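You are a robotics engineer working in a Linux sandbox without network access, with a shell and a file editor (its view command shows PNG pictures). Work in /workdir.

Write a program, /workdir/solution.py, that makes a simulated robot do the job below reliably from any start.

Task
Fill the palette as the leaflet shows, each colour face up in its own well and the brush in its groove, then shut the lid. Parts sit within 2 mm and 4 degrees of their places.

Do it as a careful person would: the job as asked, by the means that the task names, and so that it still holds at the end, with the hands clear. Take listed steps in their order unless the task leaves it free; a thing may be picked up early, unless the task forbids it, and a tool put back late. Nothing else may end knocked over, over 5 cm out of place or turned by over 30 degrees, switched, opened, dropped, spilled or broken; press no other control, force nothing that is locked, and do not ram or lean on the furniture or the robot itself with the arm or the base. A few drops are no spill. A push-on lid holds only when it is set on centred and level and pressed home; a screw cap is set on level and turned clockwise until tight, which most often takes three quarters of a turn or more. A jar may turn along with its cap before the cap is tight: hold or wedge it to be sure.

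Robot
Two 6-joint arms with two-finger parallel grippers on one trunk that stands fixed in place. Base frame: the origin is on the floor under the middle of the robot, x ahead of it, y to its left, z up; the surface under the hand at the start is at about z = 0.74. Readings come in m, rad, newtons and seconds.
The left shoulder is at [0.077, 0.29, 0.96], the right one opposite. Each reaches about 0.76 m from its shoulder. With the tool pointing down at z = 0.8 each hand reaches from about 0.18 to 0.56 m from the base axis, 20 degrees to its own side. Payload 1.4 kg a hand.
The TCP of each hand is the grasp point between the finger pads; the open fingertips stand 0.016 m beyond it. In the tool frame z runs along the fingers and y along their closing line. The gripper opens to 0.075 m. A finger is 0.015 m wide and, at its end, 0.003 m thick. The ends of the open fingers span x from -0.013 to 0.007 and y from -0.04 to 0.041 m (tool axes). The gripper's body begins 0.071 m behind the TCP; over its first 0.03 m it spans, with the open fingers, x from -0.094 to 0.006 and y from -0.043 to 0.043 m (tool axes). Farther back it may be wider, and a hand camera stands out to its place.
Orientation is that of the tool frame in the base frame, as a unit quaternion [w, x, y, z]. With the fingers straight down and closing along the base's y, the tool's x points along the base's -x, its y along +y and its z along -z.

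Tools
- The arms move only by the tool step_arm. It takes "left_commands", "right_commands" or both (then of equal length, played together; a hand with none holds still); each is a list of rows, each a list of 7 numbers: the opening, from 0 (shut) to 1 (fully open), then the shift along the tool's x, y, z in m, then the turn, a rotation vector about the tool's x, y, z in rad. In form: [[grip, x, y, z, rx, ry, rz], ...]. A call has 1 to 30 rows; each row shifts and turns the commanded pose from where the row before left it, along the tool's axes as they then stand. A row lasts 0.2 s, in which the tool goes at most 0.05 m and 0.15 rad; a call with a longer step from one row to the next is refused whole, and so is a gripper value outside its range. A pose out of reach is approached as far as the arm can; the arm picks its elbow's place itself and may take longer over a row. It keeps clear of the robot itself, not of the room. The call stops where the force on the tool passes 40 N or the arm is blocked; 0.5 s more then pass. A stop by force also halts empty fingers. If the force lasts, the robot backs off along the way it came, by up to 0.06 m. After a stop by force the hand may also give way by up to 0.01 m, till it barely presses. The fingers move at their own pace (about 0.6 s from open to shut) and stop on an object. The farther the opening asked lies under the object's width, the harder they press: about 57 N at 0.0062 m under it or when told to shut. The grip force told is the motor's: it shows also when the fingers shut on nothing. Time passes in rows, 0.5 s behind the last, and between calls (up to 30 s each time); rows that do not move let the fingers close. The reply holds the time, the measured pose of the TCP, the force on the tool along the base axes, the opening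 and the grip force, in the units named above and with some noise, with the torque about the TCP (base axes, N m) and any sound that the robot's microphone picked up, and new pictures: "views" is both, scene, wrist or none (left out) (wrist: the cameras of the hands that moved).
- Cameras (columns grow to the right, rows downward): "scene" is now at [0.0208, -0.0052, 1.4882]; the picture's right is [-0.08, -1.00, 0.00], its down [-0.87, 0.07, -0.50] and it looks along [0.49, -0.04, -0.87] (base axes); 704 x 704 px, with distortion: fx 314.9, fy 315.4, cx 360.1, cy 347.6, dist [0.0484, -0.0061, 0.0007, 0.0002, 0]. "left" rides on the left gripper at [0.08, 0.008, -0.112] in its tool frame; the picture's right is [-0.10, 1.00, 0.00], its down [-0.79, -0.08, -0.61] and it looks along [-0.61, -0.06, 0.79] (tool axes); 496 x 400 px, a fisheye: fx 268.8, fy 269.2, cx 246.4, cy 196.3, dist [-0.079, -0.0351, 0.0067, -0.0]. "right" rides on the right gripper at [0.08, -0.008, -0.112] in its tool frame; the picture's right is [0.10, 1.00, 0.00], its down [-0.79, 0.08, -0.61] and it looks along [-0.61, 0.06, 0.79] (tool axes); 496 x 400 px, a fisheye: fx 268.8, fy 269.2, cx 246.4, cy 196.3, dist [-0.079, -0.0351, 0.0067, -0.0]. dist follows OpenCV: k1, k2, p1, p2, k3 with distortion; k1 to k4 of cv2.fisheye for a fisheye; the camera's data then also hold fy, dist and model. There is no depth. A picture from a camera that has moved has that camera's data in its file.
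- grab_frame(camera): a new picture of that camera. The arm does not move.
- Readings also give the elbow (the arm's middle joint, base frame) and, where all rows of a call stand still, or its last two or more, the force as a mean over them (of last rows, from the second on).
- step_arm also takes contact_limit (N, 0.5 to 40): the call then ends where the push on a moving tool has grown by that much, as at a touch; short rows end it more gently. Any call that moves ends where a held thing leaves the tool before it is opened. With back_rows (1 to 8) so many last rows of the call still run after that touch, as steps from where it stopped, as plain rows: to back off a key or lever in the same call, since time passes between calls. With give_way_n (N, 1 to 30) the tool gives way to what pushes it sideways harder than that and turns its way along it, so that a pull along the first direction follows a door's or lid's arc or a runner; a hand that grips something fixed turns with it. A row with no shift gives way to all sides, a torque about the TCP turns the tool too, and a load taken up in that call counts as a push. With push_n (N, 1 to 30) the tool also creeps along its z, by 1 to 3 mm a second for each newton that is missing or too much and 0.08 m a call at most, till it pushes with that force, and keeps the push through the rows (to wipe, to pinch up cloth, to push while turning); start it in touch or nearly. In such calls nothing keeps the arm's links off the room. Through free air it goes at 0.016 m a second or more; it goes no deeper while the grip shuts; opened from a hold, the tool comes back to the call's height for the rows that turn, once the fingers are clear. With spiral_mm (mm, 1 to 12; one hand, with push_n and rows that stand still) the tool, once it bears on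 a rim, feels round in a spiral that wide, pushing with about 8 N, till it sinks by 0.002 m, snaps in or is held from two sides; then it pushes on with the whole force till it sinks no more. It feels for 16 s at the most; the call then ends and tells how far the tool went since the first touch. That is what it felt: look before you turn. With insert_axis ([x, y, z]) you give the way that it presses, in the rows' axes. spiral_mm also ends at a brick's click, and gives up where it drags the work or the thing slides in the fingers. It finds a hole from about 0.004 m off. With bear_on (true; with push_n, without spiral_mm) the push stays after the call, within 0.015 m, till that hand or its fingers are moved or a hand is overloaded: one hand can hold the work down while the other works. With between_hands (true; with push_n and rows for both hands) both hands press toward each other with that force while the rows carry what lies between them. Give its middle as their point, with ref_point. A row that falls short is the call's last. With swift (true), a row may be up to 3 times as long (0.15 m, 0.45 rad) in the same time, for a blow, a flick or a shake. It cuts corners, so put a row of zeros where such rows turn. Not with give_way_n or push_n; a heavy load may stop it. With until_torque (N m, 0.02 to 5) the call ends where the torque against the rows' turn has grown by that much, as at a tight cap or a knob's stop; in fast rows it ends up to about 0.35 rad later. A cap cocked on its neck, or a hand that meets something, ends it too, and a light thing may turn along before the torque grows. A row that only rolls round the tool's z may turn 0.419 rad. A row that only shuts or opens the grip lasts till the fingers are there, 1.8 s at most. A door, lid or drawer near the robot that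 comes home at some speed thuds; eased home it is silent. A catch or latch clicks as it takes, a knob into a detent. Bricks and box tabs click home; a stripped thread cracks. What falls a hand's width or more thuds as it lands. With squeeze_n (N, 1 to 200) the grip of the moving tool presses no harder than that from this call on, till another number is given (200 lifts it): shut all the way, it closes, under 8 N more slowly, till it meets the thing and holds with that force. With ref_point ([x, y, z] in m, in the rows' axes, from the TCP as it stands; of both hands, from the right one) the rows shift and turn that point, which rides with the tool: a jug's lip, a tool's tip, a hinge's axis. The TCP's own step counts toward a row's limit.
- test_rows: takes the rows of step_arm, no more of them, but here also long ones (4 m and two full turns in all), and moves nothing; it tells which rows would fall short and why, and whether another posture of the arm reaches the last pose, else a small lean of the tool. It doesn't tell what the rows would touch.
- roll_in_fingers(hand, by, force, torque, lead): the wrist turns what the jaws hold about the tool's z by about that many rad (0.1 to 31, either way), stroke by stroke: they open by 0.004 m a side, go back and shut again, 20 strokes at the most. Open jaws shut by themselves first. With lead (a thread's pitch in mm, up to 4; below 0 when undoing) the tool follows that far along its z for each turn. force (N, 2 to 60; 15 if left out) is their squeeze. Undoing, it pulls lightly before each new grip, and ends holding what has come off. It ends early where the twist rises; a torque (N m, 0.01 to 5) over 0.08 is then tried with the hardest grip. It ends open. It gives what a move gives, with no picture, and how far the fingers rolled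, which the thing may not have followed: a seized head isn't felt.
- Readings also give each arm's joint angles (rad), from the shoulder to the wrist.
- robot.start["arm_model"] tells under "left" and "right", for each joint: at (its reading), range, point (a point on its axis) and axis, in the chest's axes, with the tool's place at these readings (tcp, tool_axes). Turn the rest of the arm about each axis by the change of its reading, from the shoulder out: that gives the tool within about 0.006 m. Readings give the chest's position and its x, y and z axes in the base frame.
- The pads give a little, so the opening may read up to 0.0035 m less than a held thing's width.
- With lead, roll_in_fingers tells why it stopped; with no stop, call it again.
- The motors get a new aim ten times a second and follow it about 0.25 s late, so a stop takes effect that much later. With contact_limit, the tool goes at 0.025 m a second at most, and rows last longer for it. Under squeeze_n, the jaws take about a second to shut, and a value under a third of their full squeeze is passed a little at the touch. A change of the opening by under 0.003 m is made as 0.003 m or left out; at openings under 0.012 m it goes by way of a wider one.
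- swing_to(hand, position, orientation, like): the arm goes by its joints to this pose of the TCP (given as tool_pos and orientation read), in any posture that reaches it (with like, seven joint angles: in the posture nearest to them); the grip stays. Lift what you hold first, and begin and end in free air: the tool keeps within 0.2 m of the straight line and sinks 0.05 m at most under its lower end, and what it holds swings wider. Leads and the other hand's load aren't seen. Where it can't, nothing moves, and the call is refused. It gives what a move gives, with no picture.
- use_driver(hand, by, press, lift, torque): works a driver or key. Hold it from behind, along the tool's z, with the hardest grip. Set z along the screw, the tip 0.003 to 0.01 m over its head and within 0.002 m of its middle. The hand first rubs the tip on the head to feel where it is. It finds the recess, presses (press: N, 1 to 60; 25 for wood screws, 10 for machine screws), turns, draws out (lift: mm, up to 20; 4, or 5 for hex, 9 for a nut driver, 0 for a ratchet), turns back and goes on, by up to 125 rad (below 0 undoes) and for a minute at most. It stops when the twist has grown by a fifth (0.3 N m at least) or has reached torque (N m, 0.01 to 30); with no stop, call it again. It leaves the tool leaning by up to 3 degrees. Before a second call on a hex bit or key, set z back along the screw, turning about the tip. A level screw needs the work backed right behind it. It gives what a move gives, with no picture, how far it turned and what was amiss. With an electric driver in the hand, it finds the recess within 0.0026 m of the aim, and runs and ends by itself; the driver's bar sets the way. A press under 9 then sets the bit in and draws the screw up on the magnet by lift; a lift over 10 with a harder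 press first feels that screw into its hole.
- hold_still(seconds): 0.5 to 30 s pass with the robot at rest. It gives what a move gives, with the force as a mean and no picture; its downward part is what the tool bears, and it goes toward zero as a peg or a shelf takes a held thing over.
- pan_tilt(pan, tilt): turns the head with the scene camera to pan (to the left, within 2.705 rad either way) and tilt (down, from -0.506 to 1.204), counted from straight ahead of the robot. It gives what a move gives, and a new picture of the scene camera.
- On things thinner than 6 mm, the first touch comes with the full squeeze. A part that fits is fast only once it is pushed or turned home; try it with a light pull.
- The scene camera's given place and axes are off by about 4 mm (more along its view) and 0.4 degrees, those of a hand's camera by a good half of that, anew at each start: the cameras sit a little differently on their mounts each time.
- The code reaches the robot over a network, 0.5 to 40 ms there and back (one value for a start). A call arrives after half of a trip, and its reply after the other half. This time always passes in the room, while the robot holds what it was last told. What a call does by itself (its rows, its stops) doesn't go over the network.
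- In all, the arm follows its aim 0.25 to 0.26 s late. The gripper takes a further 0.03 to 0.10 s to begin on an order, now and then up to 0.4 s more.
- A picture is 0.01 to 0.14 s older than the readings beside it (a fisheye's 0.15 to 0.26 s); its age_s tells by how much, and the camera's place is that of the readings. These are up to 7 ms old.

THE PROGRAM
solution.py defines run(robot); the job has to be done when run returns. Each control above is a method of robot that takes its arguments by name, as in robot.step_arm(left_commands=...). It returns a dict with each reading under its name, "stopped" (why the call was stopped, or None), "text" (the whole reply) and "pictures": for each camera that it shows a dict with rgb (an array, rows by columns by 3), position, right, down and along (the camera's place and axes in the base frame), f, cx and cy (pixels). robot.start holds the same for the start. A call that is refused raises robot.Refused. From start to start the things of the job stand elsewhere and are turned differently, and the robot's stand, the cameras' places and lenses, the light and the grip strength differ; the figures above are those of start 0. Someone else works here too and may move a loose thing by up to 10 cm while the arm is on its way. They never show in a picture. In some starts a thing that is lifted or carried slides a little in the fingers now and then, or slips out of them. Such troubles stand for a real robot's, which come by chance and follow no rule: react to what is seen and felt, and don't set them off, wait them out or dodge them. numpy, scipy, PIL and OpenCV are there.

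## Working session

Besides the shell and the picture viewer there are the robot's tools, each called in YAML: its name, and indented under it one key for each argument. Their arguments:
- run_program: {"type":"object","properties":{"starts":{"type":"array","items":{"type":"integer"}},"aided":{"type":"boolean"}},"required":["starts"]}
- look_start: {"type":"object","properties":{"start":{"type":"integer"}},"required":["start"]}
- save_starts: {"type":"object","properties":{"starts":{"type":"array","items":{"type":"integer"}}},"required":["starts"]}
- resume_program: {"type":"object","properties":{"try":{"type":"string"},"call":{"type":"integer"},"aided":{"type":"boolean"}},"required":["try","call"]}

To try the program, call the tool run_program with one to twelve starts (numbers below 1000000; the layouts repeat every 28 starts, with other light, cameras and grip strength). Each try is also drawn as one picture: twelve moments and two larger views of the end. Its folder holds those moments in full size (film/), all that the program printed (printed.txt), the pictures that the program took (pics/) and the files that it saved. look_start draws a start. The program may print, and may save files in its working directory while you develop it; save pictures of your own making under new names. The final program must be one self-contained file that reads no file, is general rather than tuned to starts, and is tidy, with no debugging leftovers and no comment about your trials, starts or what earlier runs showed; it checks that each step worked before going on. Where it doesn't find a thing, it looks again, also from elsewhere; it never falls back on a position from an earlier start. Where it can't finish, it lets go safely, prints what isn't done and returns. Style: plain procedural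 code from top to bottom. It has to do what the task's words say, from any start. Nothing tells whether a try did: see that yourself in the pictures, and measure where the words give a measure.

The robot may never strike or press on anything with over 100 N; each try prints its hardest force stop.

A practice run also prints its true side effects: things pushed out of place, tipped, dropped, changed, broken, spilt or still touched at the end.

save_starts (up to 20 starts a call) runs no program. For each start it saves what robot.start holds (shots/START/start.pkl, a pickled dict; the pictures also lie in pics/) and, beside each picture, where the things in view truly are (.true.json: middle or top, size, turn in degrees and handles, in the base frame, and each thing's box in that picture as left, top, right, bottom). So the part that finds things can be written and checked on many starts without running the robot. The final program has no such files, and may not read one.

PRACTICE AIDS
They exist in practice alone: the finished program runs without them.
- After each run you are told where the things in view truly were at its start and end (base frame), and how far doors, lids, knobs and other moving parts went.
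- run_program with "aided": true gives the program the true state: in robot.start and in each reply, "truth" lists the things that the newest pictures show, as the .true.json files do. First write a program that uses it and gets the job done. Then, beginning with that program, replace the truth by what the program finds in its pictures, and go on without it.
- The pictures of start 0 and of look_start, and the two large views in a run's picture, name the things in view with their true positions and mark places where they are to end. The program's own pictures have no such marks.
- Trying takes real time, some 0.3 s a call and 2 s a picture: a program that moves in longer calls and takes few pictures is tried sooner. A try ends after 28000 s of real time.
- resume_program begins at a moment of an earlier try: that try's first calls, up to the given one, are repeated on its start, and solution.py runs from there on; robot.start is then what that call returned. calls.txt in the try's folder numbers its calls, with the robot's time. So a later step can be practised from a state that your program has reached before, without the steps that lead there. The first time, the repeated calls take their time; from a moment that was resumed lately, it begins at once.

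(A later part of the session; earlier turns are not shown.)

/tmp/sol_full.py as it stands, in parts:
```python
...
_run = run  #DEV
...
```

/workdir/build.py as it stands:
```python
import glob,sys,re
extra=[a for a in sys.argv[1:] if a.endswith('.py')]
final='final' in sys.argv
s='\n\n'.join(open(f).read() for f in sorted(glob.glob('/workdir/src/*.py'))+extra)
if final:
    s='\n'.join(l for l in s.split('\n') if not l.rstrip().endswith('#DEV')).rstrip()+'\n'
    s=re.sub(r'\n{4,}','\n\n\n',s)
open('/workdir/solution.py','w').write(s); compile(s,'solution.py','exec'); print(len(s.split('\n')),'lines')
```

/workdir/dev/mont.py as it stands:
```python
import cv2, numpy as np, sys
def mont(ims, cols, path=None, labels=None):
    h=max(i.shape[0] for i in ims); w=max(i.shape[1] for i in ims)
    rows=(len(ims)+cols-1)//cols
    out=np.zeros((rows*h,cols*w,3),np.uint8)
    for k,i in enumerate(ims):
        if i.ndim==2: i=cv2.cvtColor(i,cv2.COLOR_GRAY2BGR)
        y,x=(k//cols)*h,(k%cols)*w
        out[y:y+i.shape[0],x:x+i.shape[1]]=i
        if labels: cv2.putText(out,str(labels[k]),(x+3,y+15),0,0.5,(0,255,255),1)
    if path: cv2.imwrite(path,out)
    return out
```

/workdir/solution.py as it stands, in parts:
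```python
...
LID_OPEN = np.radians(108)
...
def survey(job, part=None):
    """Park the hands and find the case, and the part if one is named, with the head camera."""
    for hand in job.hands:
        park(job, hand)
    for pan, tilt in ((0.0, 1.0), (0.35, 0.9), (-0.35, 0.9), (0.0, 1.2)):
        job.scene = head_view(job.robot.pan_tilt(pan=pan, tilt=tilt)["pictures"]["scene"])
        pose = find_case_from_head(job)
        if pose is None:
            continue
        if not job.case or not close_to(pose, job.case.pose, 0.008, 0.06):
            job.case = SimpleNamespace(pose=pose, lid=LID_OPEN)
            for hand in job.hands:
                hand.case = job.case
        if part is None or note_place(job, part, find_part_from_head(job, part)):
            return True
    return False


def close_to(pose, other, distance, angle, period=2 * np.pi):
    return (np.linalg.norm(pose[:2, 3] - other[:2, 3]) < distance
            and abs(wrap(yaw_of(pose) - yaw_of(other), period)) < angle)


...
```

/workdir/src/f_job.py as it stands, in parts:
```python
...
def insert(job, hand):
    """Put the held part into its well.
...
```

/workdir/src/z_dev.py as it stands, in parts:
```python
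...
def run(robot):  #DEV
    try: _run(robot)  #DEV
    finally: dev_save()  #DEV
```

View /workdir/view/a.png

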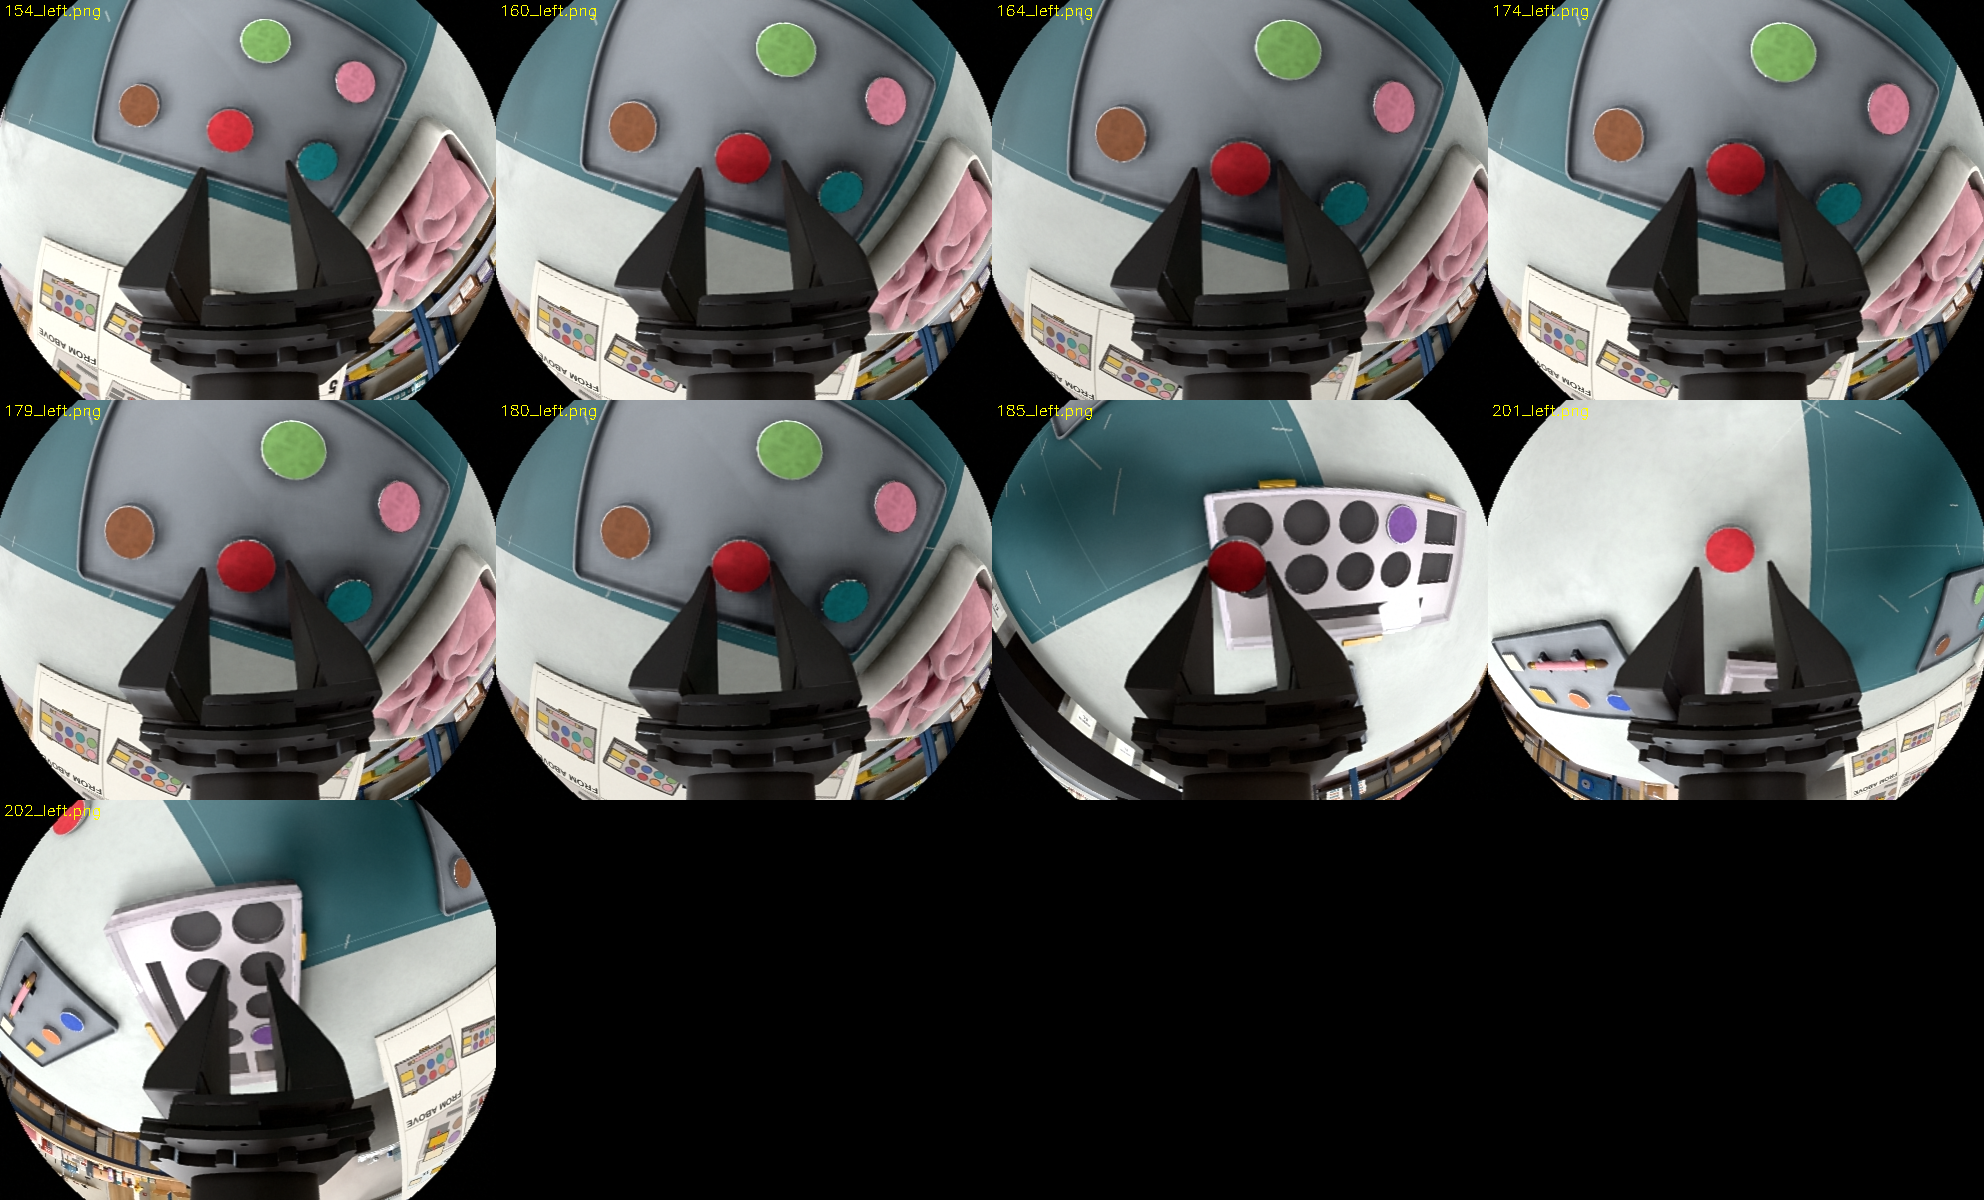

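```bash
cd /workdir; python build.py; python - <<'E'
s=open('solution.py').read()
a='''            job.case = SimpleNamespace(pose=pose, lid=LID_OPEN)
'''
assert s.count(a)==1
s=s.replace(a,'''            if job.case and not close_to(pose, job.case.pose, 0.11, 9): raise KeyboardInterrupt
'''+a)
s=s.replace("    try: _run(robot)  #DEV\n","    try: _run(robot)  #DEV\n    except KeyboardInterrupt: pass\n")
open('solution.py','w').write(s)
E
cat dev/sum.sh; cat dev/show.py
```

```text
1841 lines
#!/bin/bash
# usage: sum.sh RUNNO : one-screen summary of the irregular events
for d in runs/$1_start*; do
  echo "--- $d goes $(grep -c ' == ' $d/dev.txt) stops $(grep -c 'stop \[' $d/dev.txt) pushes $(grep -c ' push ' $d/dev.txt) $(cat $d/printed.txt | head -3 | cut -c1-150)"
  grep -E "infeas|NO |BAD|SLIP|STOP|no plan|  ! |PULL|NOT" $d/dev.txt | grep -v "heard: click" | cut -c1-140
  grep "seated?" $d/dev.txt | grep -vE "TRUTH \[[^]]* -1\.\] tilt 0|brush.*TRUTH \[[^]]* -?0\.\]" | cut -c1-170
done
import pickle,json,time,sys,glob
sys.path.insert(0,'/workdir/dev')
from mont import mont
exec('\n'.join(open(f).read() for f in sorted(glob.glob('/workdir/src/*.py'))))
np.set_printoptions(suppress=True,linewidth=200)
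def parts_(): return {n:SimpleNamespace(name=n,shape=v[0],well=v[1],colour=v[2],placed=False,loose=False,pose=None,failed=[],missed=[],set_downs=0) for n,v in LEAFLET.items()}
def load(run):
    L=pickle.load(open(glob.glob(f'/workdir/runs/{run}*/log.pkl')[0],'rb')); return L
def getview(L,n):
    e=[e for e in L if e['kind']=='view' and e['n']==n][0]; p=dict(e['picture']); p['rgb']=cv2.imdecode(p['rgb'],1)
    if e['hand']=='scene': return head_view(p)
    return hand_view(SimpleNamespace(mount=e['mount'],reading=e['reading'] if 'reading' in e else given_camera(p)@inverse(e['given_mount']),opening=e['op'],white=e['white']),p)
def draw(L,n,zoom=2,crop=None,over=True):
    v=getview(L,n); im=cv2.resize(v.picture['rgb'][...,::-1],None,fx=zoom,fy=zoom,interpolation=cv2.INTER_CUBIC); P=parts_()
    def dots(pts,c):
        for u in project(v,pts):
            if np.abs(u).max()<3000: cv2.circle(im,tuple(np.round(((u+.5)*zoom-.5)*8).astype(int)),6,c,-1,shift=3)
    if over:
      for e in L:
        if e.get('n')==n and e['kind']=='case':
            for p in P.values(): dots(carry(e['pose'],outline(p.shape,p.shape.well)[0]+[*p.well,0]),(0,255,0))
            dots(carry(e['pose'],outline(OBLONG,CASE_HALF,.005)[0]),(0,255,0))
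        if e.get('n')==n and e['kind']=='part':
            s=P[e['name']].shape; dots(carry(e['pose'],outline(s,s.face)[0]),(255,255,0))
    if crop:
        c=project(v,carry(v.tool,[TIP]))[0]; x,y=int((c[0]-crop[0])*zoom),int((c[1]-crop[1])*zoom); im=im[max(y,0):y+2*crop[1]*zoom,max(x,0):x+2*crop[0]*zoom]
    return im
if __name__=='__main__':
    L=load(sys.argv[1]); ns=eval(sys.argv[2]); z=int(sys.argv[3]) if len(sys.argv)>3 else 1; crop=eval(sys.argv[4]) if len(sys.argv)>4 else None
    ims=[draw(L,n,z,crop,len(sys.argv)<6) for n in ns]
    mont(ims,min(len(ims),max(1,2000//ims[0].shape[1])),'/workdir/view/a.png',list(ns))
```

run_program:
  starts: [204,206,209]
  aided: true

```text
start 204: the program ran to its end; ended at 893 s after 727 calls; force stops 0; side effects: none; picture: runs/030_start204/film.png
truly, at the start (base frame, m): palette case middle [0.466, 0.033, 0.745], turned -17.0 degrees; round colour pan middle [0.41, 0.397, 0.748], turned -86.0 degrees; round colour pan middle [0.5, -0.201, 0.748], turned -86.0 degrees; round colour pan middle [0.482, 0.334, 0.748], turned -86.0 degrees; round colour pan middle [0.419, 0.262, 0.748], turned -86.0 degrees; round colour pan middle [0.414, 0.33, 0.748], turned -86.0 degrees; round colour pan middle [0.478, 0.402, 0.748], turned -86.0 degrees; round colour pan middle [0.495, -0.134, 0.748], turned -86.0 degrees; round colour pan middle [0.486, 0.266, 0.748], turned -86.0 degrees; oblong powder pan middle [0.437, -0.308, 0.748], turned -86.0 degrees; oblong powder pan middle [0.505, -0.288, 0.748], turned -86.0 degrees; double-ended brush middle [0.428, -0.18, 0.756], turned -86.0 degrees; palette lid middle [0.492, 0.12, 0.81], turned to 108.7 degrees (shut 0.0, open 108.0); pressed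 pan tray middle [0.448, 0.332, 0.745], turned -86.0 degrees; pan and brush tray middle [0.467, -0.221, 0.748], turned -86.0 degrees; face cloth middle [0.496, 0.566, 0.758], its own corners [[0.594, 0.654, 0.756], [0.405, 0.655, 0.747], [0.396, 0.503, 0.747], [0.594, 0.476, 0.751]], 39% lying open
truly, at the end (base frame, m): palette case middle [0.427, 0.03, 0.745], turned -17.0 degrees; round colour pan middle [0.349, 0.09, 0.75], turned 142.0 degrees; round colour pan middle [0.388, 0.079, 0.75], turned -5.0 degrees; round colour pan middle [0.427, 0.066, 0.75], turned 152.0 degrees; round colour pan middle [0.465, 0.055, 0.75], turned 6.0 degrees; round colour pan middle [0.338, 0.052, 0.75], turned -102.0 degrees; round colour pan middle [0.376, 0.039, 0.75], turned -119.0 degrees; round colour pan middle [0.414, 0.029, 0.75], turned -80.0 degrees; round colour pan middle [0.453, 0.018, 0.75], turned 2.0 degrees; oblong powder pan middle [0.516, 0.039, 0.75], turned -17.0 degrees; oblong powder pan middle [0.504, 0.001, 0.75], turned -16.0 degrees; double-ended brush middle [0.416, -0.01, 0.751], turned 164.0 degrees; pressed pan tray middle [0.448, 0.332, 0.745], turned -86.0 degrees; face cloth middle [0.496, 0.566, 0.758], its own corners [[0.594, 0.654, 0.756], [0.405, 0.655, 0.747], [0.396, 0.503, 0.747], [0.594, 0.476, 0.751]], 39% lying open; face cloth tray middle [0.495, 0.565, 0.76], turned -90.0 degrees; pan and brush tray middle [0.466, -0.221, 0.748], turned -86.0 degrees
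truly, parts that move: palette lid turns from 0 (shut) to 108 (open) degrees: 108.7 at the start, -0 to 110 on the way, -0 at the end

start 206: the program ran to its end; ended at 946 s after 764 calls; force stops 0; side effects: none; picture: runs/030_start206/film.png
truly, at the start (base frame, m): palette case middle [0.478, 0.019, 0.745], turned 1.0 degrees; round colour pan middle [0.468, 0.354, 0.748], turned -88.0 degrees; round colour pan middle [0.548, -0.24, 0.748], turned -88.0 degrees; round colour pan middle [0.537, 0.288, 0.748], turned -88.0 degrees; round colour pan middle [0.471, 0.218, 0.748], turned -88.0 degrees; round colour pan middle [0.469, 0.286, 0.748], turned -88.0 degrees; round colour pan middle [0.535, 0.356, 0.748], turned -88.0 degrees; round colour pan middle [0.526, -0.182, 0.748], turned 167.0 degrees; round colour pan middle [0.539, 0.22, 0.748], turned -88.0 degrees; oblong powder pan middle [0.482, -0.345, 0.748], turned -88.0 degrees; oblong powder pan middle [0.55, -0.328, 0.748], turned -88.0 degrees; double-ended brush middle [0.477, -0.217, 0.756], turned -88.0 degrees; pan and brush tray middle [0.514, -0.259, 0.748], turned -88.0 degrees; face cloth middle [0.546, 0.516, 0.758], its own corners [[0.644, 0.604, 0.756], [0.455, 0.605, 0.747], [0.446, 0.453, 0.747], [0.644, 0.426, 0.751]], 39% lying open; face cloth tray middle [0.545, 0.515, 0.76], turned -90.0 degrees; pressed pan tray middle [0.503, 0.287, 0.745], turned -88.0 degrees
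truly, at the end (base frame, m): palette case middle [0.44, 0.02, 0.745], turned 2.0 degrees; round colour pan middle [0.347, 0.051, 0.75], turned -132.0 degrees; round colour pan middle [0.387, 0.053, 0.75], turned 16.0 degrees; round colour pan middle [0.427, 0.054, 0.75], turned -83.0 degrees; round colour pan middle [0.467, 0.056, 0.75], turned 158.0 degrees; round colour pan middle [0.349, 0.011, 0.75], turned -133.0 degrees; round colour pan middle [0.389, 0.013, 0.75], turned -175.0 degrees; round colour pan middle [0.429, 0.014, 0.75], turned 161.0 degrees; round colour pan middle [0.469, 0.016, 0.75], turned -93.0 degrees; oblong powder pan middle [0.521, 0.058, 0.75], turned -178.0 degrees; oblong powder pan middle [0.523, 0.019, 0.75], turned 2.0 degrees; double-ended brush middle [0.442, -0.022, 0.751], turned -177.0 degrees; face cloth middle [0.546, 0.516, 0.758], its own corners [[0.644, 0.604, 0.756], [0.455, 0.605, 0.747], [0.446, 0.453, 0.747], [0.644, 0.426, 0.751]], 39% lying open; face cloth tray middle [0.545, 0.515, 0.76], turned -90.0 degrees; pressed pan tray middle [0.503, 0.287, 0.745], turned -88.0 degrees; pan and brush tray middle [0.514, -0.259, 0.748], turned -88.0 degrees
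truly, parts that move: palette lid turns from 0 (shut) to 108 (open) degrees: 108.7 at the start, -0 to 110 on the way, -0 at the end

start 209: the program ran to its end; ended at 1155 s after 990 calls; force stops 0; side effects: none; picture: runs/030_start209/film.png
truly, at the start (base frame, m): palette case middle [0.587, -0.06, 0.745], turned 176.0 degrees; round colour pan middle [0.48, 0.247, 0.748], turned -93.0 degrees; round colour pan middle [0.537, -0.34, 0.748], turned -85.0 degrees; round colour pan middle [0.544, 0.176, 0.748], turned -93.0 degrees; round colour pan middle [0.473, 0.112, 0.748], turned -93.0 degrees; round colour pan middle [0.477, 0.18, 0.748], turned -93.0 degrees; round colour pan middle [0.548, 0.244, 0.748], turned -93.0 degrees; round colour pan middle [0.519, -0.265, 0.748], turned -16.0 degrees; round colour pan middle [0.541, 0.109, 0.748], turned -93.0 degrees; oblong powder pan middle [0.478, -0.449, 0.748], turned -85.0 degrees; oblong powder pan middle [0.545, -0.428, 0.748], turned -85.0 degrees; double-ended brush middle [0.465, -0.322, 0.756], turned -85.0 degrees; palette lid middle [0.58, -0.151, 0.81], turned to 108.7 degrees (shut 0.0, open 108.0); face cloth middle [0.546, 0.416, 0.758], its own corners [[0.644, 0.504, 0.756], [0.455, 0.505, 0.747], [0.446, 0.353, 0.747], [0.644, 0.326, 0.751]], 39% lying open; face cloth tray middle [0.545, 0.415, 0.76], turned -90.0 degrees; pan and brush tray middle [0.505, -0.361, 0.748], turned -85.0 degrees
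truly, at the end (base frame, m): palette case middle [0.546, -0.064, 0.745], turned 176.0 degrees; round colour pan middle [0.633, -0.106, 0.75], turned -85.0 degrees; round colour pan middle [0.594, -0.103, 0.75], turned -94.0 degrees; round colour pan middle [0.554, -0.101, 0.75], turned -1.0 degrees; round colour pan middle [0.513, -0.097, 0.75], turned -177.0 degrees; round colour pan middle [0.638, -0.066, 0.75], turned -129.0 degrees; round colour pan middle [0.596, -0.063, 0.75], turned 13.0 degrees; round colour pan middle [0.557, -0.06, 0.75], turned 17.0 degrees; round colour pan middle [0.518, -0.057, 0.75], turned 102.0 degrees; oblong powder pan middle [0.461, -0.093, 0.75], turned -3.0 degrees; oblong powder pan middle [0.464, -0.053, 0.75], turned -4.0 degrees; double-ended brush middle [0.548, -0.022, 0.751], turned 177.0 degrees; pan and brush tray middle [0.505, -0.361, 0.748], turned -84.0 degrees; face cloth middle [0.546, 0.416, 0.758], its own corners [[0.644, 0.504, 0.756], [0.455, 0.505, 0.747], [0.446, 0.353, 0.747], [0.644, 0.326, 0.751]], 39% lying open; face cloth tray middle [0.545, 0.415, 0.76], turned -90.0 degrees; pressed pan tray middle [0.511, 0.178, 0.745], turned -93.0 degrees
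truly, parts that move: palette lid turns from 0 (shut) to 108 (open) degrees: 108.7 at the start, -0 to 110 on the way, -0 at the end
```

```bash
cd /workdir; dev/sum.sh 030; grep -n "case at" runs/030_start*/dev.txt; sed -n 1,75p runs/030_start204/dev.txt | cut -c1-170
```

```text
--- runs/030_start204 goes 12 stops 1 pushes 3 
#7 PULL right 1.2290770055788898 [-31.00 -4.84 13.93 | -116.4 116.4 20.5]
--- runs/030_start206 goes 13 stops 2 pushes 3 
#7 PULL left 1.076478027959982 [-86.00 16.00 13.20 | 0.0 180.0 0.0]
--- runs/030_start209 goes 16 stops 5 pushes 3 
#7 PULL right 5.158187515714292 [32.77 16.00 13.53 | 173.9 0.0 -46.6]
#78 STOPPED HIGH 3.5 [ 2.  -1.1  5. ] [-1.5  1.3 -8.9]
runs/030_start204/dev.txt:1:#1 case at [0.472 0.037] -17.0
runs/030_start206/dev.txt:1:#1 case at [0.483 0.017] 1.0
runs/030_start209/dev.txt:1:#1 case at [ 0.593 -0.058] 176.0
#1 case at [0.472 0.037] -17.0
#2 mount left [-0.49 -2.75 2.80 | -0.0 -0.0 -0.0] 0.90
#3 mount left [-0.49 -2.74 2.74 | -0.0 0.0 -0.0] 0.99
#4 mount left [-0.53 -2.71 2.88 | -0.0 0.0 -0.0] 1.00
#5 mount right [2.15 1.40 -6.57 | -0.0 0.0 0.0] 0.98
#6 mount right [2.22 1.33 -6.49 | 0.0 0.0 0.0] 1.00
#7 mount right [2.18 1.37 -6.57 | 0.0 0.0 0.0] 1.00
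#7 hardest 11.2
#7 PULL right 1.2290770055788898 [-31.00 -4.84 13.93 | -116.4 116.4 20.5]
#10 pinched 0.0061
#10    [0. 0. 0.] [ 1. -1. -3.] 0.0061 [-0.2  0.1  1.1]
#10    [-0.5  0.8  0.3] [-2. -2. -3.] 0.0061 [2.8 1.5 0.5]
#10    [-1.   0.9  0. ] [-6. -2. -2.] 0.0061 [2.4 0.8 1.1]
#10    [-1.3  0.9  0.3] [-10.  -2.  -2.] 0.0061 [3.6 0.2 0.1]
#10    [-3.   0.8  0.1] [-12.  -2.  -1.] 0.0061 [2.1 0.4 1. ]
#10    [-6.7  0.8  0.4] [-12.  -2.  -1.] 0.0061 [ 3.5  2.3 -0.8]
#10    [-10.4   0.4   0.4] [-12.  -2.  -1.] 0.0061 [ 3.   1.6 -0.9]
#10    [-13.8   0.1   0.4] [-13.  -1.  -0.] 0.0061 [ 5.1  3.2 -0.3]
#10    [-18.2   0.    0.6] [-12.  -1.  -0.] 0.0061 [ 3.9  0.6 -0.7]
#10    [-23.5  -0.6   0.4] [-11.  -1.   0.] 0.0061 [ 4.8  1.7 -0.7]
#10    [-26.8  -1.3   0.5] [-12.  -0.   0.] 0.0061 [3.5 0.8 0. ]
#10    [-31.3  -1.2   0.7] [-11.  -0.   0.] 0.0061 [ 3.9  1.7 -0.4]
#10    [-35.1  -1.4   0.4] [-11.   0.   1.] 0.0061 [ 4.3  1.6 -1.2]
#10    [-40.4  -1.8   0.5] [-10.   0.   1.] 0.0061 [ 3.4  0.7 -0.8]
#11 hardest 5.5
#12 head purple 0.95 [0.418 0.266]
#12 == purple left turn 0.0 lean 5 stop [7.6 0.2 3.1]
#13 spot purple 0.97
#13 skew [-3.58 -6.78 -0.19 | -1.9 0.3 -0.0] aim [ 0.42  0.27  0.79  0.52 -0.09 -0.  ]
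#15 touch [0.26 0.27 0.39 | 0.2 -0.9 0.0] F 3.2 cmd [-2.1 -1.2 -7.4]
#16 round [-0.2 -1.1 -0.4] [5, 7]
#17 shut 0.0306 [1.21 0.00 -0.64 | 0.0 -0.5 0.0] range -0.8
#17 spot cost 2.4 0.0 1.8 right
#17 set down at [ 0.32 -0.08  0.74  0.17 -0.1  -0.  ]
#19 head purple 1.00 [ 0.323 -0.064]
#19 == purple right turn 0.0 lean 30  [5.  0.  3.1]
#20 spot purple 0.93
#20 skew [9.90 -5.35 -6.63 | -1.5 -0.9 -0.0] aim [ 0.32 -0.06  0.79 -0.7   0.52  0.  ]
#22 touch [-3.91 0.04 2.12 | -0.3 0.2 -0.0] F 6.5 cmd [ 1.2 -1.4 -9.5]
#23 round [ 0.6  0.3 -0.1] [5, 3]
#24 shut 0.0306 [-0.09 0.00 0.25 | 0.0 0.2 0.0] range 2.4
#25 case skew [0.50 -7.77 -1.02 | -1.5 -0.5 0.4] 1.00 aim [ 0.47  0.06  0.79  1.28  0.53 -0.  ] cost 3.2
#27 laid [-1.  0.  0.] [0. 0. 0.] [3.82 0.09 0.41 | -0.3 -0.1 0.1] tip 2.8 range 0.1 share 0.98 room 22 [4, 3, 2]
#28 released TRUTH [ 3. -2.  2.] tilt 14
#29 swept (-9.1 0.4 -1.2|1 -1 2) (-7.6 0.4 -2.2|1 -1 4) (-6.9 0.8 -2.5|1 -2 6) (-5.8 0.2 -2.4|1 -2 7) (-5.8 0.2 -2.4|1 -2 7) (-4.9 0.4 -3.0|1 -2 8) (-4.5 0.1 -3.1|1 -2 7)
#30 seated? purple 1.00 [-0.60 0.20 0.46 | -0.7 -0.2 0.0] pinned [-0.62  0.79] TRUTH [-1. -1. -1.] tilt 0
#31 head red 0.92 [0.482 0.34 ]
#31 == red left turn 0.0 lean 5  [4.  0.  2.8]
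#32 spot red 0.98
#32 skew [-2.09 -7.74 0.10 | -1.4 -0.4 -0.0] aim [ 0.48  0.34  0.79  0.17 -0.09 -0.  ]
#34 touch [0.07 0.78 0.38 | -0.3 -0.3 -0.0] F 1.1 cmd [-0.5 -1.6 -9.2]
#35 round [-0.5 -1.3  0. ] [5, 8]
#36 shut 0.0306 [2.92 0.00 1.61 | 0.0 -0.1 0.0] range -0.7
#37 case skew [-3.45 -9.40 1.92 | -2.2 -0.6 1.2] 0.99 aim [ 0.47  0.08  0.78 -1.86 -0.09  0.  ] cost 3.2
#40 laid [-1.  0. -0.] [0. 0. 0.] [3.53 0.41 0.77 | 0.3 -0.2 -0.0] tip 2.2 range 1.0 share 0.97 room 12 [2, 3, 3]
#41 released TRUTH [ 0. -2. -1.] tilt 0
#42 swept (-8.5 -0.3 -1.1|-1 1 0) (-7.1 0.5 -1.7|-0 0 2) (-5.7 -0.6 -2.7|0 1 4) (-3.9 -1.2 -2.7|-1 2 6) (-3.6 0.1 -1.4|-1 2 6) (-1.5 -0.7 -0.2|-1 2 6) (1.1 0.3 -0.3|-1 2 
#43 seated? red 1.00 [0.58 -1.16 -0.72 | 0.5 -0.3 -0.0] pinned [ 0.59 -0.87] TRUTH [ 0. -2. -1.] tilt 0
#44 head orange 0.95 [ 0.502 -0.196]
#44 == orange right turn 0.0 lean 30  [4.3 0.  2.8]
#45 spot orange 0.97
#45 skew [-1.30 -5.95 -4.21 | -1.8 0.6 -0.0] aim [ 0.5  -0.2   0.79 -0.    0.52  0.  ]
#47 touch [-2.55 0.46 1.56 | -0.5 -0.4 0.0] F 6.9 cmd [ -0.7  -1.7 -11.4]
#48 round [ 0.  -0.2  1. ] [5, 10]
#49 shut 0.0306 [-1.88 0.00 -1.34 | 0.0 0.6 0.0] range 4.4
#50 case skew [-0.61 -6.89 -0.75 | -1.5 -0.4 0.6] 0.98 aim [ 0.39  0.07  0.79  1.29  0.51 -0.01] cost 3.1
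#52 laid [-1.  0.  0.] [0. 0. 0.] [4.32 -0.11 0.98 | -0.4 -0.1 0.1] tip 5.0 range 1.7 share 0.94 room 22 [3, 2, 4]
#53 released TRUTH [ 3. -1.  2.] tilt 14
#54 swept (-9.0 0.0 1.3|1 2 -1) (-7.3 0.1 0.5|2 2 -2) (-4.8 0.5 -1.0|1 1 -0) (-1.7 0.1 -1.6|0 1 1) (-1.0 1.0 -2.7|2 0 3) (-1.1 0.9 -2.2|2 -0 4) (-0.8 0.8 -1.2|3 -1 5) (-0
#55 seated? orange 1.00 [-0.65 0.20 0.88 | -0.3 -0.6 0.0] pinned [-0.7   1.28] TRUTH [-2. -1. -1.] tilt 0
#56 head pink 0.94 [0.408 0.402]
#56 == pink left turn 0.0 lean 5  [3.2 0.  2.9]
#57 spot pink 0.99
#57 skew [-3.23 -5.14 2.79 | -1.0 -0.1 -0.0] aim [ 0.41  0.4   0.79  1.22 -0.09  0.  ]
#59 touch [1.73 0.57 -1.45 | -0.5 0.3 0.0] F 3.9 cmd [-0.2 -1.5 -7.7]
```

```bash
cd /workdir; for d in runs/0{19,20,21,22,23,24,25,26,27,28}_start*; do [ -f $d/dev.txt ] && echo "$d $(grep -E 'case at|PULL|SLIP' $d/dev.txt | cut -c1-44 | tr '\n' ';' | cut -c1-220)"; done
```

```text
runs/019_start25 #1 case at [ 0.535 -0.036] -60.0;
runs/019_start29 #1 case at [ 0.471 -0.014] -85.0;
runs/019_start44 #1 case at [0.433 0.066] 9.0;#197 case at [0.425 0.064] 9.0;
runs/019_start51 #1 case at [ 0.468 -0.026] -60.0;
runs/020_start39 #1 case at [0.552 0.06 ] -42.0;#7 PULL left 0.656007913942541 [-11.84 -4.03;
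runs/020_start41 #1 case at [ 0.579 -0.059] 176.0;#7 PULL right 0.47738796781586024 [80.89 -4.;#9 case at [ 0.491 -0.027] -172.0;
runs/020_start53 #1 case at [ 0.542 -0.028] -60.0;#43 SLIPPED OUT red [0.311 0.016 0.794];
runs/020_start72 #1 case at [0.432 0.064] 9.0;
runs/021_start39 #1 case at [0.552 0.06 ] -42.0;#7 PULL left 0.6561260990312122 [-11.84 -4.0;#11 case at [0.546 0.06 ] -42.0;
runs/021_start40 #1 case at [ 0.511 -0.013] -23.0;#9 PULL right 0.6122741718462426 [-11.77 -4.;#13 case at [ 0.506 -0.013] -24.0;#225 case at [ 0.498 -0.013] -24.0;#240 case at [ 0.509 -0.013] -24.0;
runs/021_start41 #1 case at [ 0.578 -0.059] 176.0;#7 PULL right 0.8370265331719828 [83.84 -3.9;#11 case at [ 0.574 -0.058] 177.0;
runs/021_start53 #1 case at [ 0.542 -0.028] -60.0;
runs/022_start40 #1 case at [ 0.51  -0.013] -23.0;#9 PULL right 0.6119630122007392 [-11.77 -4.;#13 case at [ 0.505 -0.016] -22.0;
runs/022_start53 #1 case at [ 0.542 -0.028] -60.0;
runs/023_start11 #1 case at [0.555 0.066] -42.0;#7 PULL left 1.3436602233518264 [-47.89 -53.;#83 case at [0.507 0.066] -42.0;
runs/023_start13 #1 case at [ 0.593 -0.057] 176.0;#8 PULL right 5.157988528024856 [32.77 16.00;#203 case at [ 0.542 -0.061] 176.0;
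runs/023_start16 #1 case at [0.425 0.058] 9.0;
runs/023_start22 #1 case at [ 0.506 -0.008] -15.0;#7 PULL right 1.2235028674719466 [-31.00 -4.;
runs/024_start114 #1 case at [0.484 0.013] -3.0;#8 PULL left 1.193377988322548 [-86.00 16.00;
runs/024_start115 #1 case at [0.498 0.098] 22.0;#227 case at [0.489 0.097] 22.0;
runs/024_start116 #1 case at [ 0.558 -0.084] -82.0;
runs/024_start120 #1 case at [0.473 0.029] -17.0;
runs/024_start121 #1 case at [ 0.534 -0.093] -143.0;
runs/024_start122 #1 case at [0.475 0.021] 2.0;#7 PULL left 1.0541537155191416 [-86.00 16.0;
runs/024_start124 #1 case at [ 0.515 -0.019] -23.0;
runs/024_start127 #1 case at [ 0.456 -0.166] -170.0;
runs/024_start129 #1 case at [ 0.504 -0.126] 172.0;
runs/024_start133 #1 case at [0.517 0.053] -24.0;#7 PULL left 1.4800719011019619 [-31.00 -4.8;#186 case at [0.481 0.058] -23.0;
runs/024_start136 #1 case at [0.462 0.054] -13.0;
runs/024_start138 #1 case at [ 0.544 -0.129] -104.0;
runs/025_start140 #1 case at [ 0.456 -0.018] -41.0;#34 SLIPPED OUT red [0.489 0.236 0.793];
runs/025_start141 #1 case at [ 0.465 -0.019] -85.0;
runs/025_start144 #1 case at [ 0.559 -0.085] -82.0;#7 PULL right 1.275122103858902 [9.00 -4.84 ;
runs/025_start145 #1 case at [ 0.416 -0.115] -142.0;
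runs/025_start146 #1 case at [0.453 0.072] -78.0;
runs/025_start147 #1 case at [ 0.486 -0.013] -85.0;
runs/025_start154 #1 case at [ 0.446 -0.021] -115.0;
runs/025_start158 #1 case at [ 0.48  -0.071] -138.0;
runs/025_start159 #1 case at [0.505 0.025] -131.0;
runs/025_start163 #1 case at [ 0.465 -0.032] -60.0;
runs/025_start165 #1 case at [ 0.528 -0.03 ] -60.0;
runs/025_start167 #1 case at [0.415 0.043] -15.0;
runs/026_start170 #1 case at [0.489 0.015] -3.0;
runs/026_start171 #1 case at [0.489 0.097] 22.0;
runs/026_start178 #1 case at [0.49  0.021] 1.0;
runs/027_start144 #1 case at [ 0.559 -0.085] -82.0;#7 PULL right 1.2770213014974372 [9.00 -4.84;
runs/027_start145 #1 case at [ 0.416 -0.115] -142.0;
runs/027_start158 #1 case at [ 0.48  -0.071] -138.0;
runs/027_start159 #1 case at [0.505 0.025] -131.0;
runs/027_start163 #1 case at [ 0.465 -0.032] -60.0;
runs/027_start170 #1 case at [0.489 0.015] -3.0;#7 PULL left 1.2014754366242002 [-86.00 16.0;
runs/027_start171 #1 case at [0.488 0.097] 22.0;
runs/027_start178 #1 case at [0.489 0.021] 2.0;#7 PULL left 1.0661114643497003 [-86.00 16.0;
runs/027_start180 #1 case at [ 0.52  -0.015] -23.0;#7 PULL right 1.2550934457209395 [-31.00 -4.;#74 case at [ 0.487 -0.018] -27.0;
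runs/027_start183 #1 case at [ 0.449 -0.167] -169.0;
runs/027_start185 #1 case at [ 0.5   -0.112] 173.0;
runs/027_start188 #1 case at [ 0.415 -0.025] -99.0;#50 SLIPPED OUT pink [0.419 0.296 0.794];
runs/028_start116 #1 case at [ 0.558 -0.084] -82.0;#7 PULL right 1.2750200804491978 [9.00 -4.84;
runs/028_start133 #1 case at [0.517 0.053] -24.0;#7 PULL left 1.4800719011019619 [-31.00 -4.8;#169 case at [0.481 0.056] -23.0;
runs/028_start158 #1 case at [ 0.48  -0.071] -138.0;
runs/028_start171 #1 case at [0.489 0.097] 22.0;#200 case at [0.48  0.096] 22.0;
runs/028_start178 #1 case at [0.49  0.021] 1.0;#7 PULL left 1.0675531174897093 [-86.00 16.0;
runs/028_start180 #1 case at [ 0.52  -0.015] -23.0;#7 PULL right 1.2550934457209395 [-31.00 -4.;#75 case at [ 0.485 -0.018] -27.0;
runs/028_start190 #1 case at [ 0.515 -0.01 ] -15.0;#7 PULL right 1.2235471710953936 [-31.00 -4.;
runs/028_start193 #1 case at [ 0.533 -0.034] -60.0;
```

```bash
cd /workdir; python - <<'E'
import sys,glob,re,cv2
sys.path.insert(0,'dev')
from mont import mont
fs=sorted(glob.glob('runs/029_start206/pics/*_scene.png'),key=lambda f:int(re.findall(r'(\d+)_scene',f)[0]))
print([int(re.findall(r'(\d+)_scene',f)[0]) for f in fs])
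ims=[cv2.imread(f)[200:440,170:550] for f in fs[1:26]]
mont(ims,5,'view/a.png',[f.split('/')[-1] for f in fs[1:26]])
E
```

```text
[0, 3, 22, 60, 61, 112, 164, 213, 259, 296, 345, 400, 456, 495, 546, 596, 644, 683, 767, 802, 805, 889, 928, 949, 970, 994, 1044, 1120, 1121, 1123]
```

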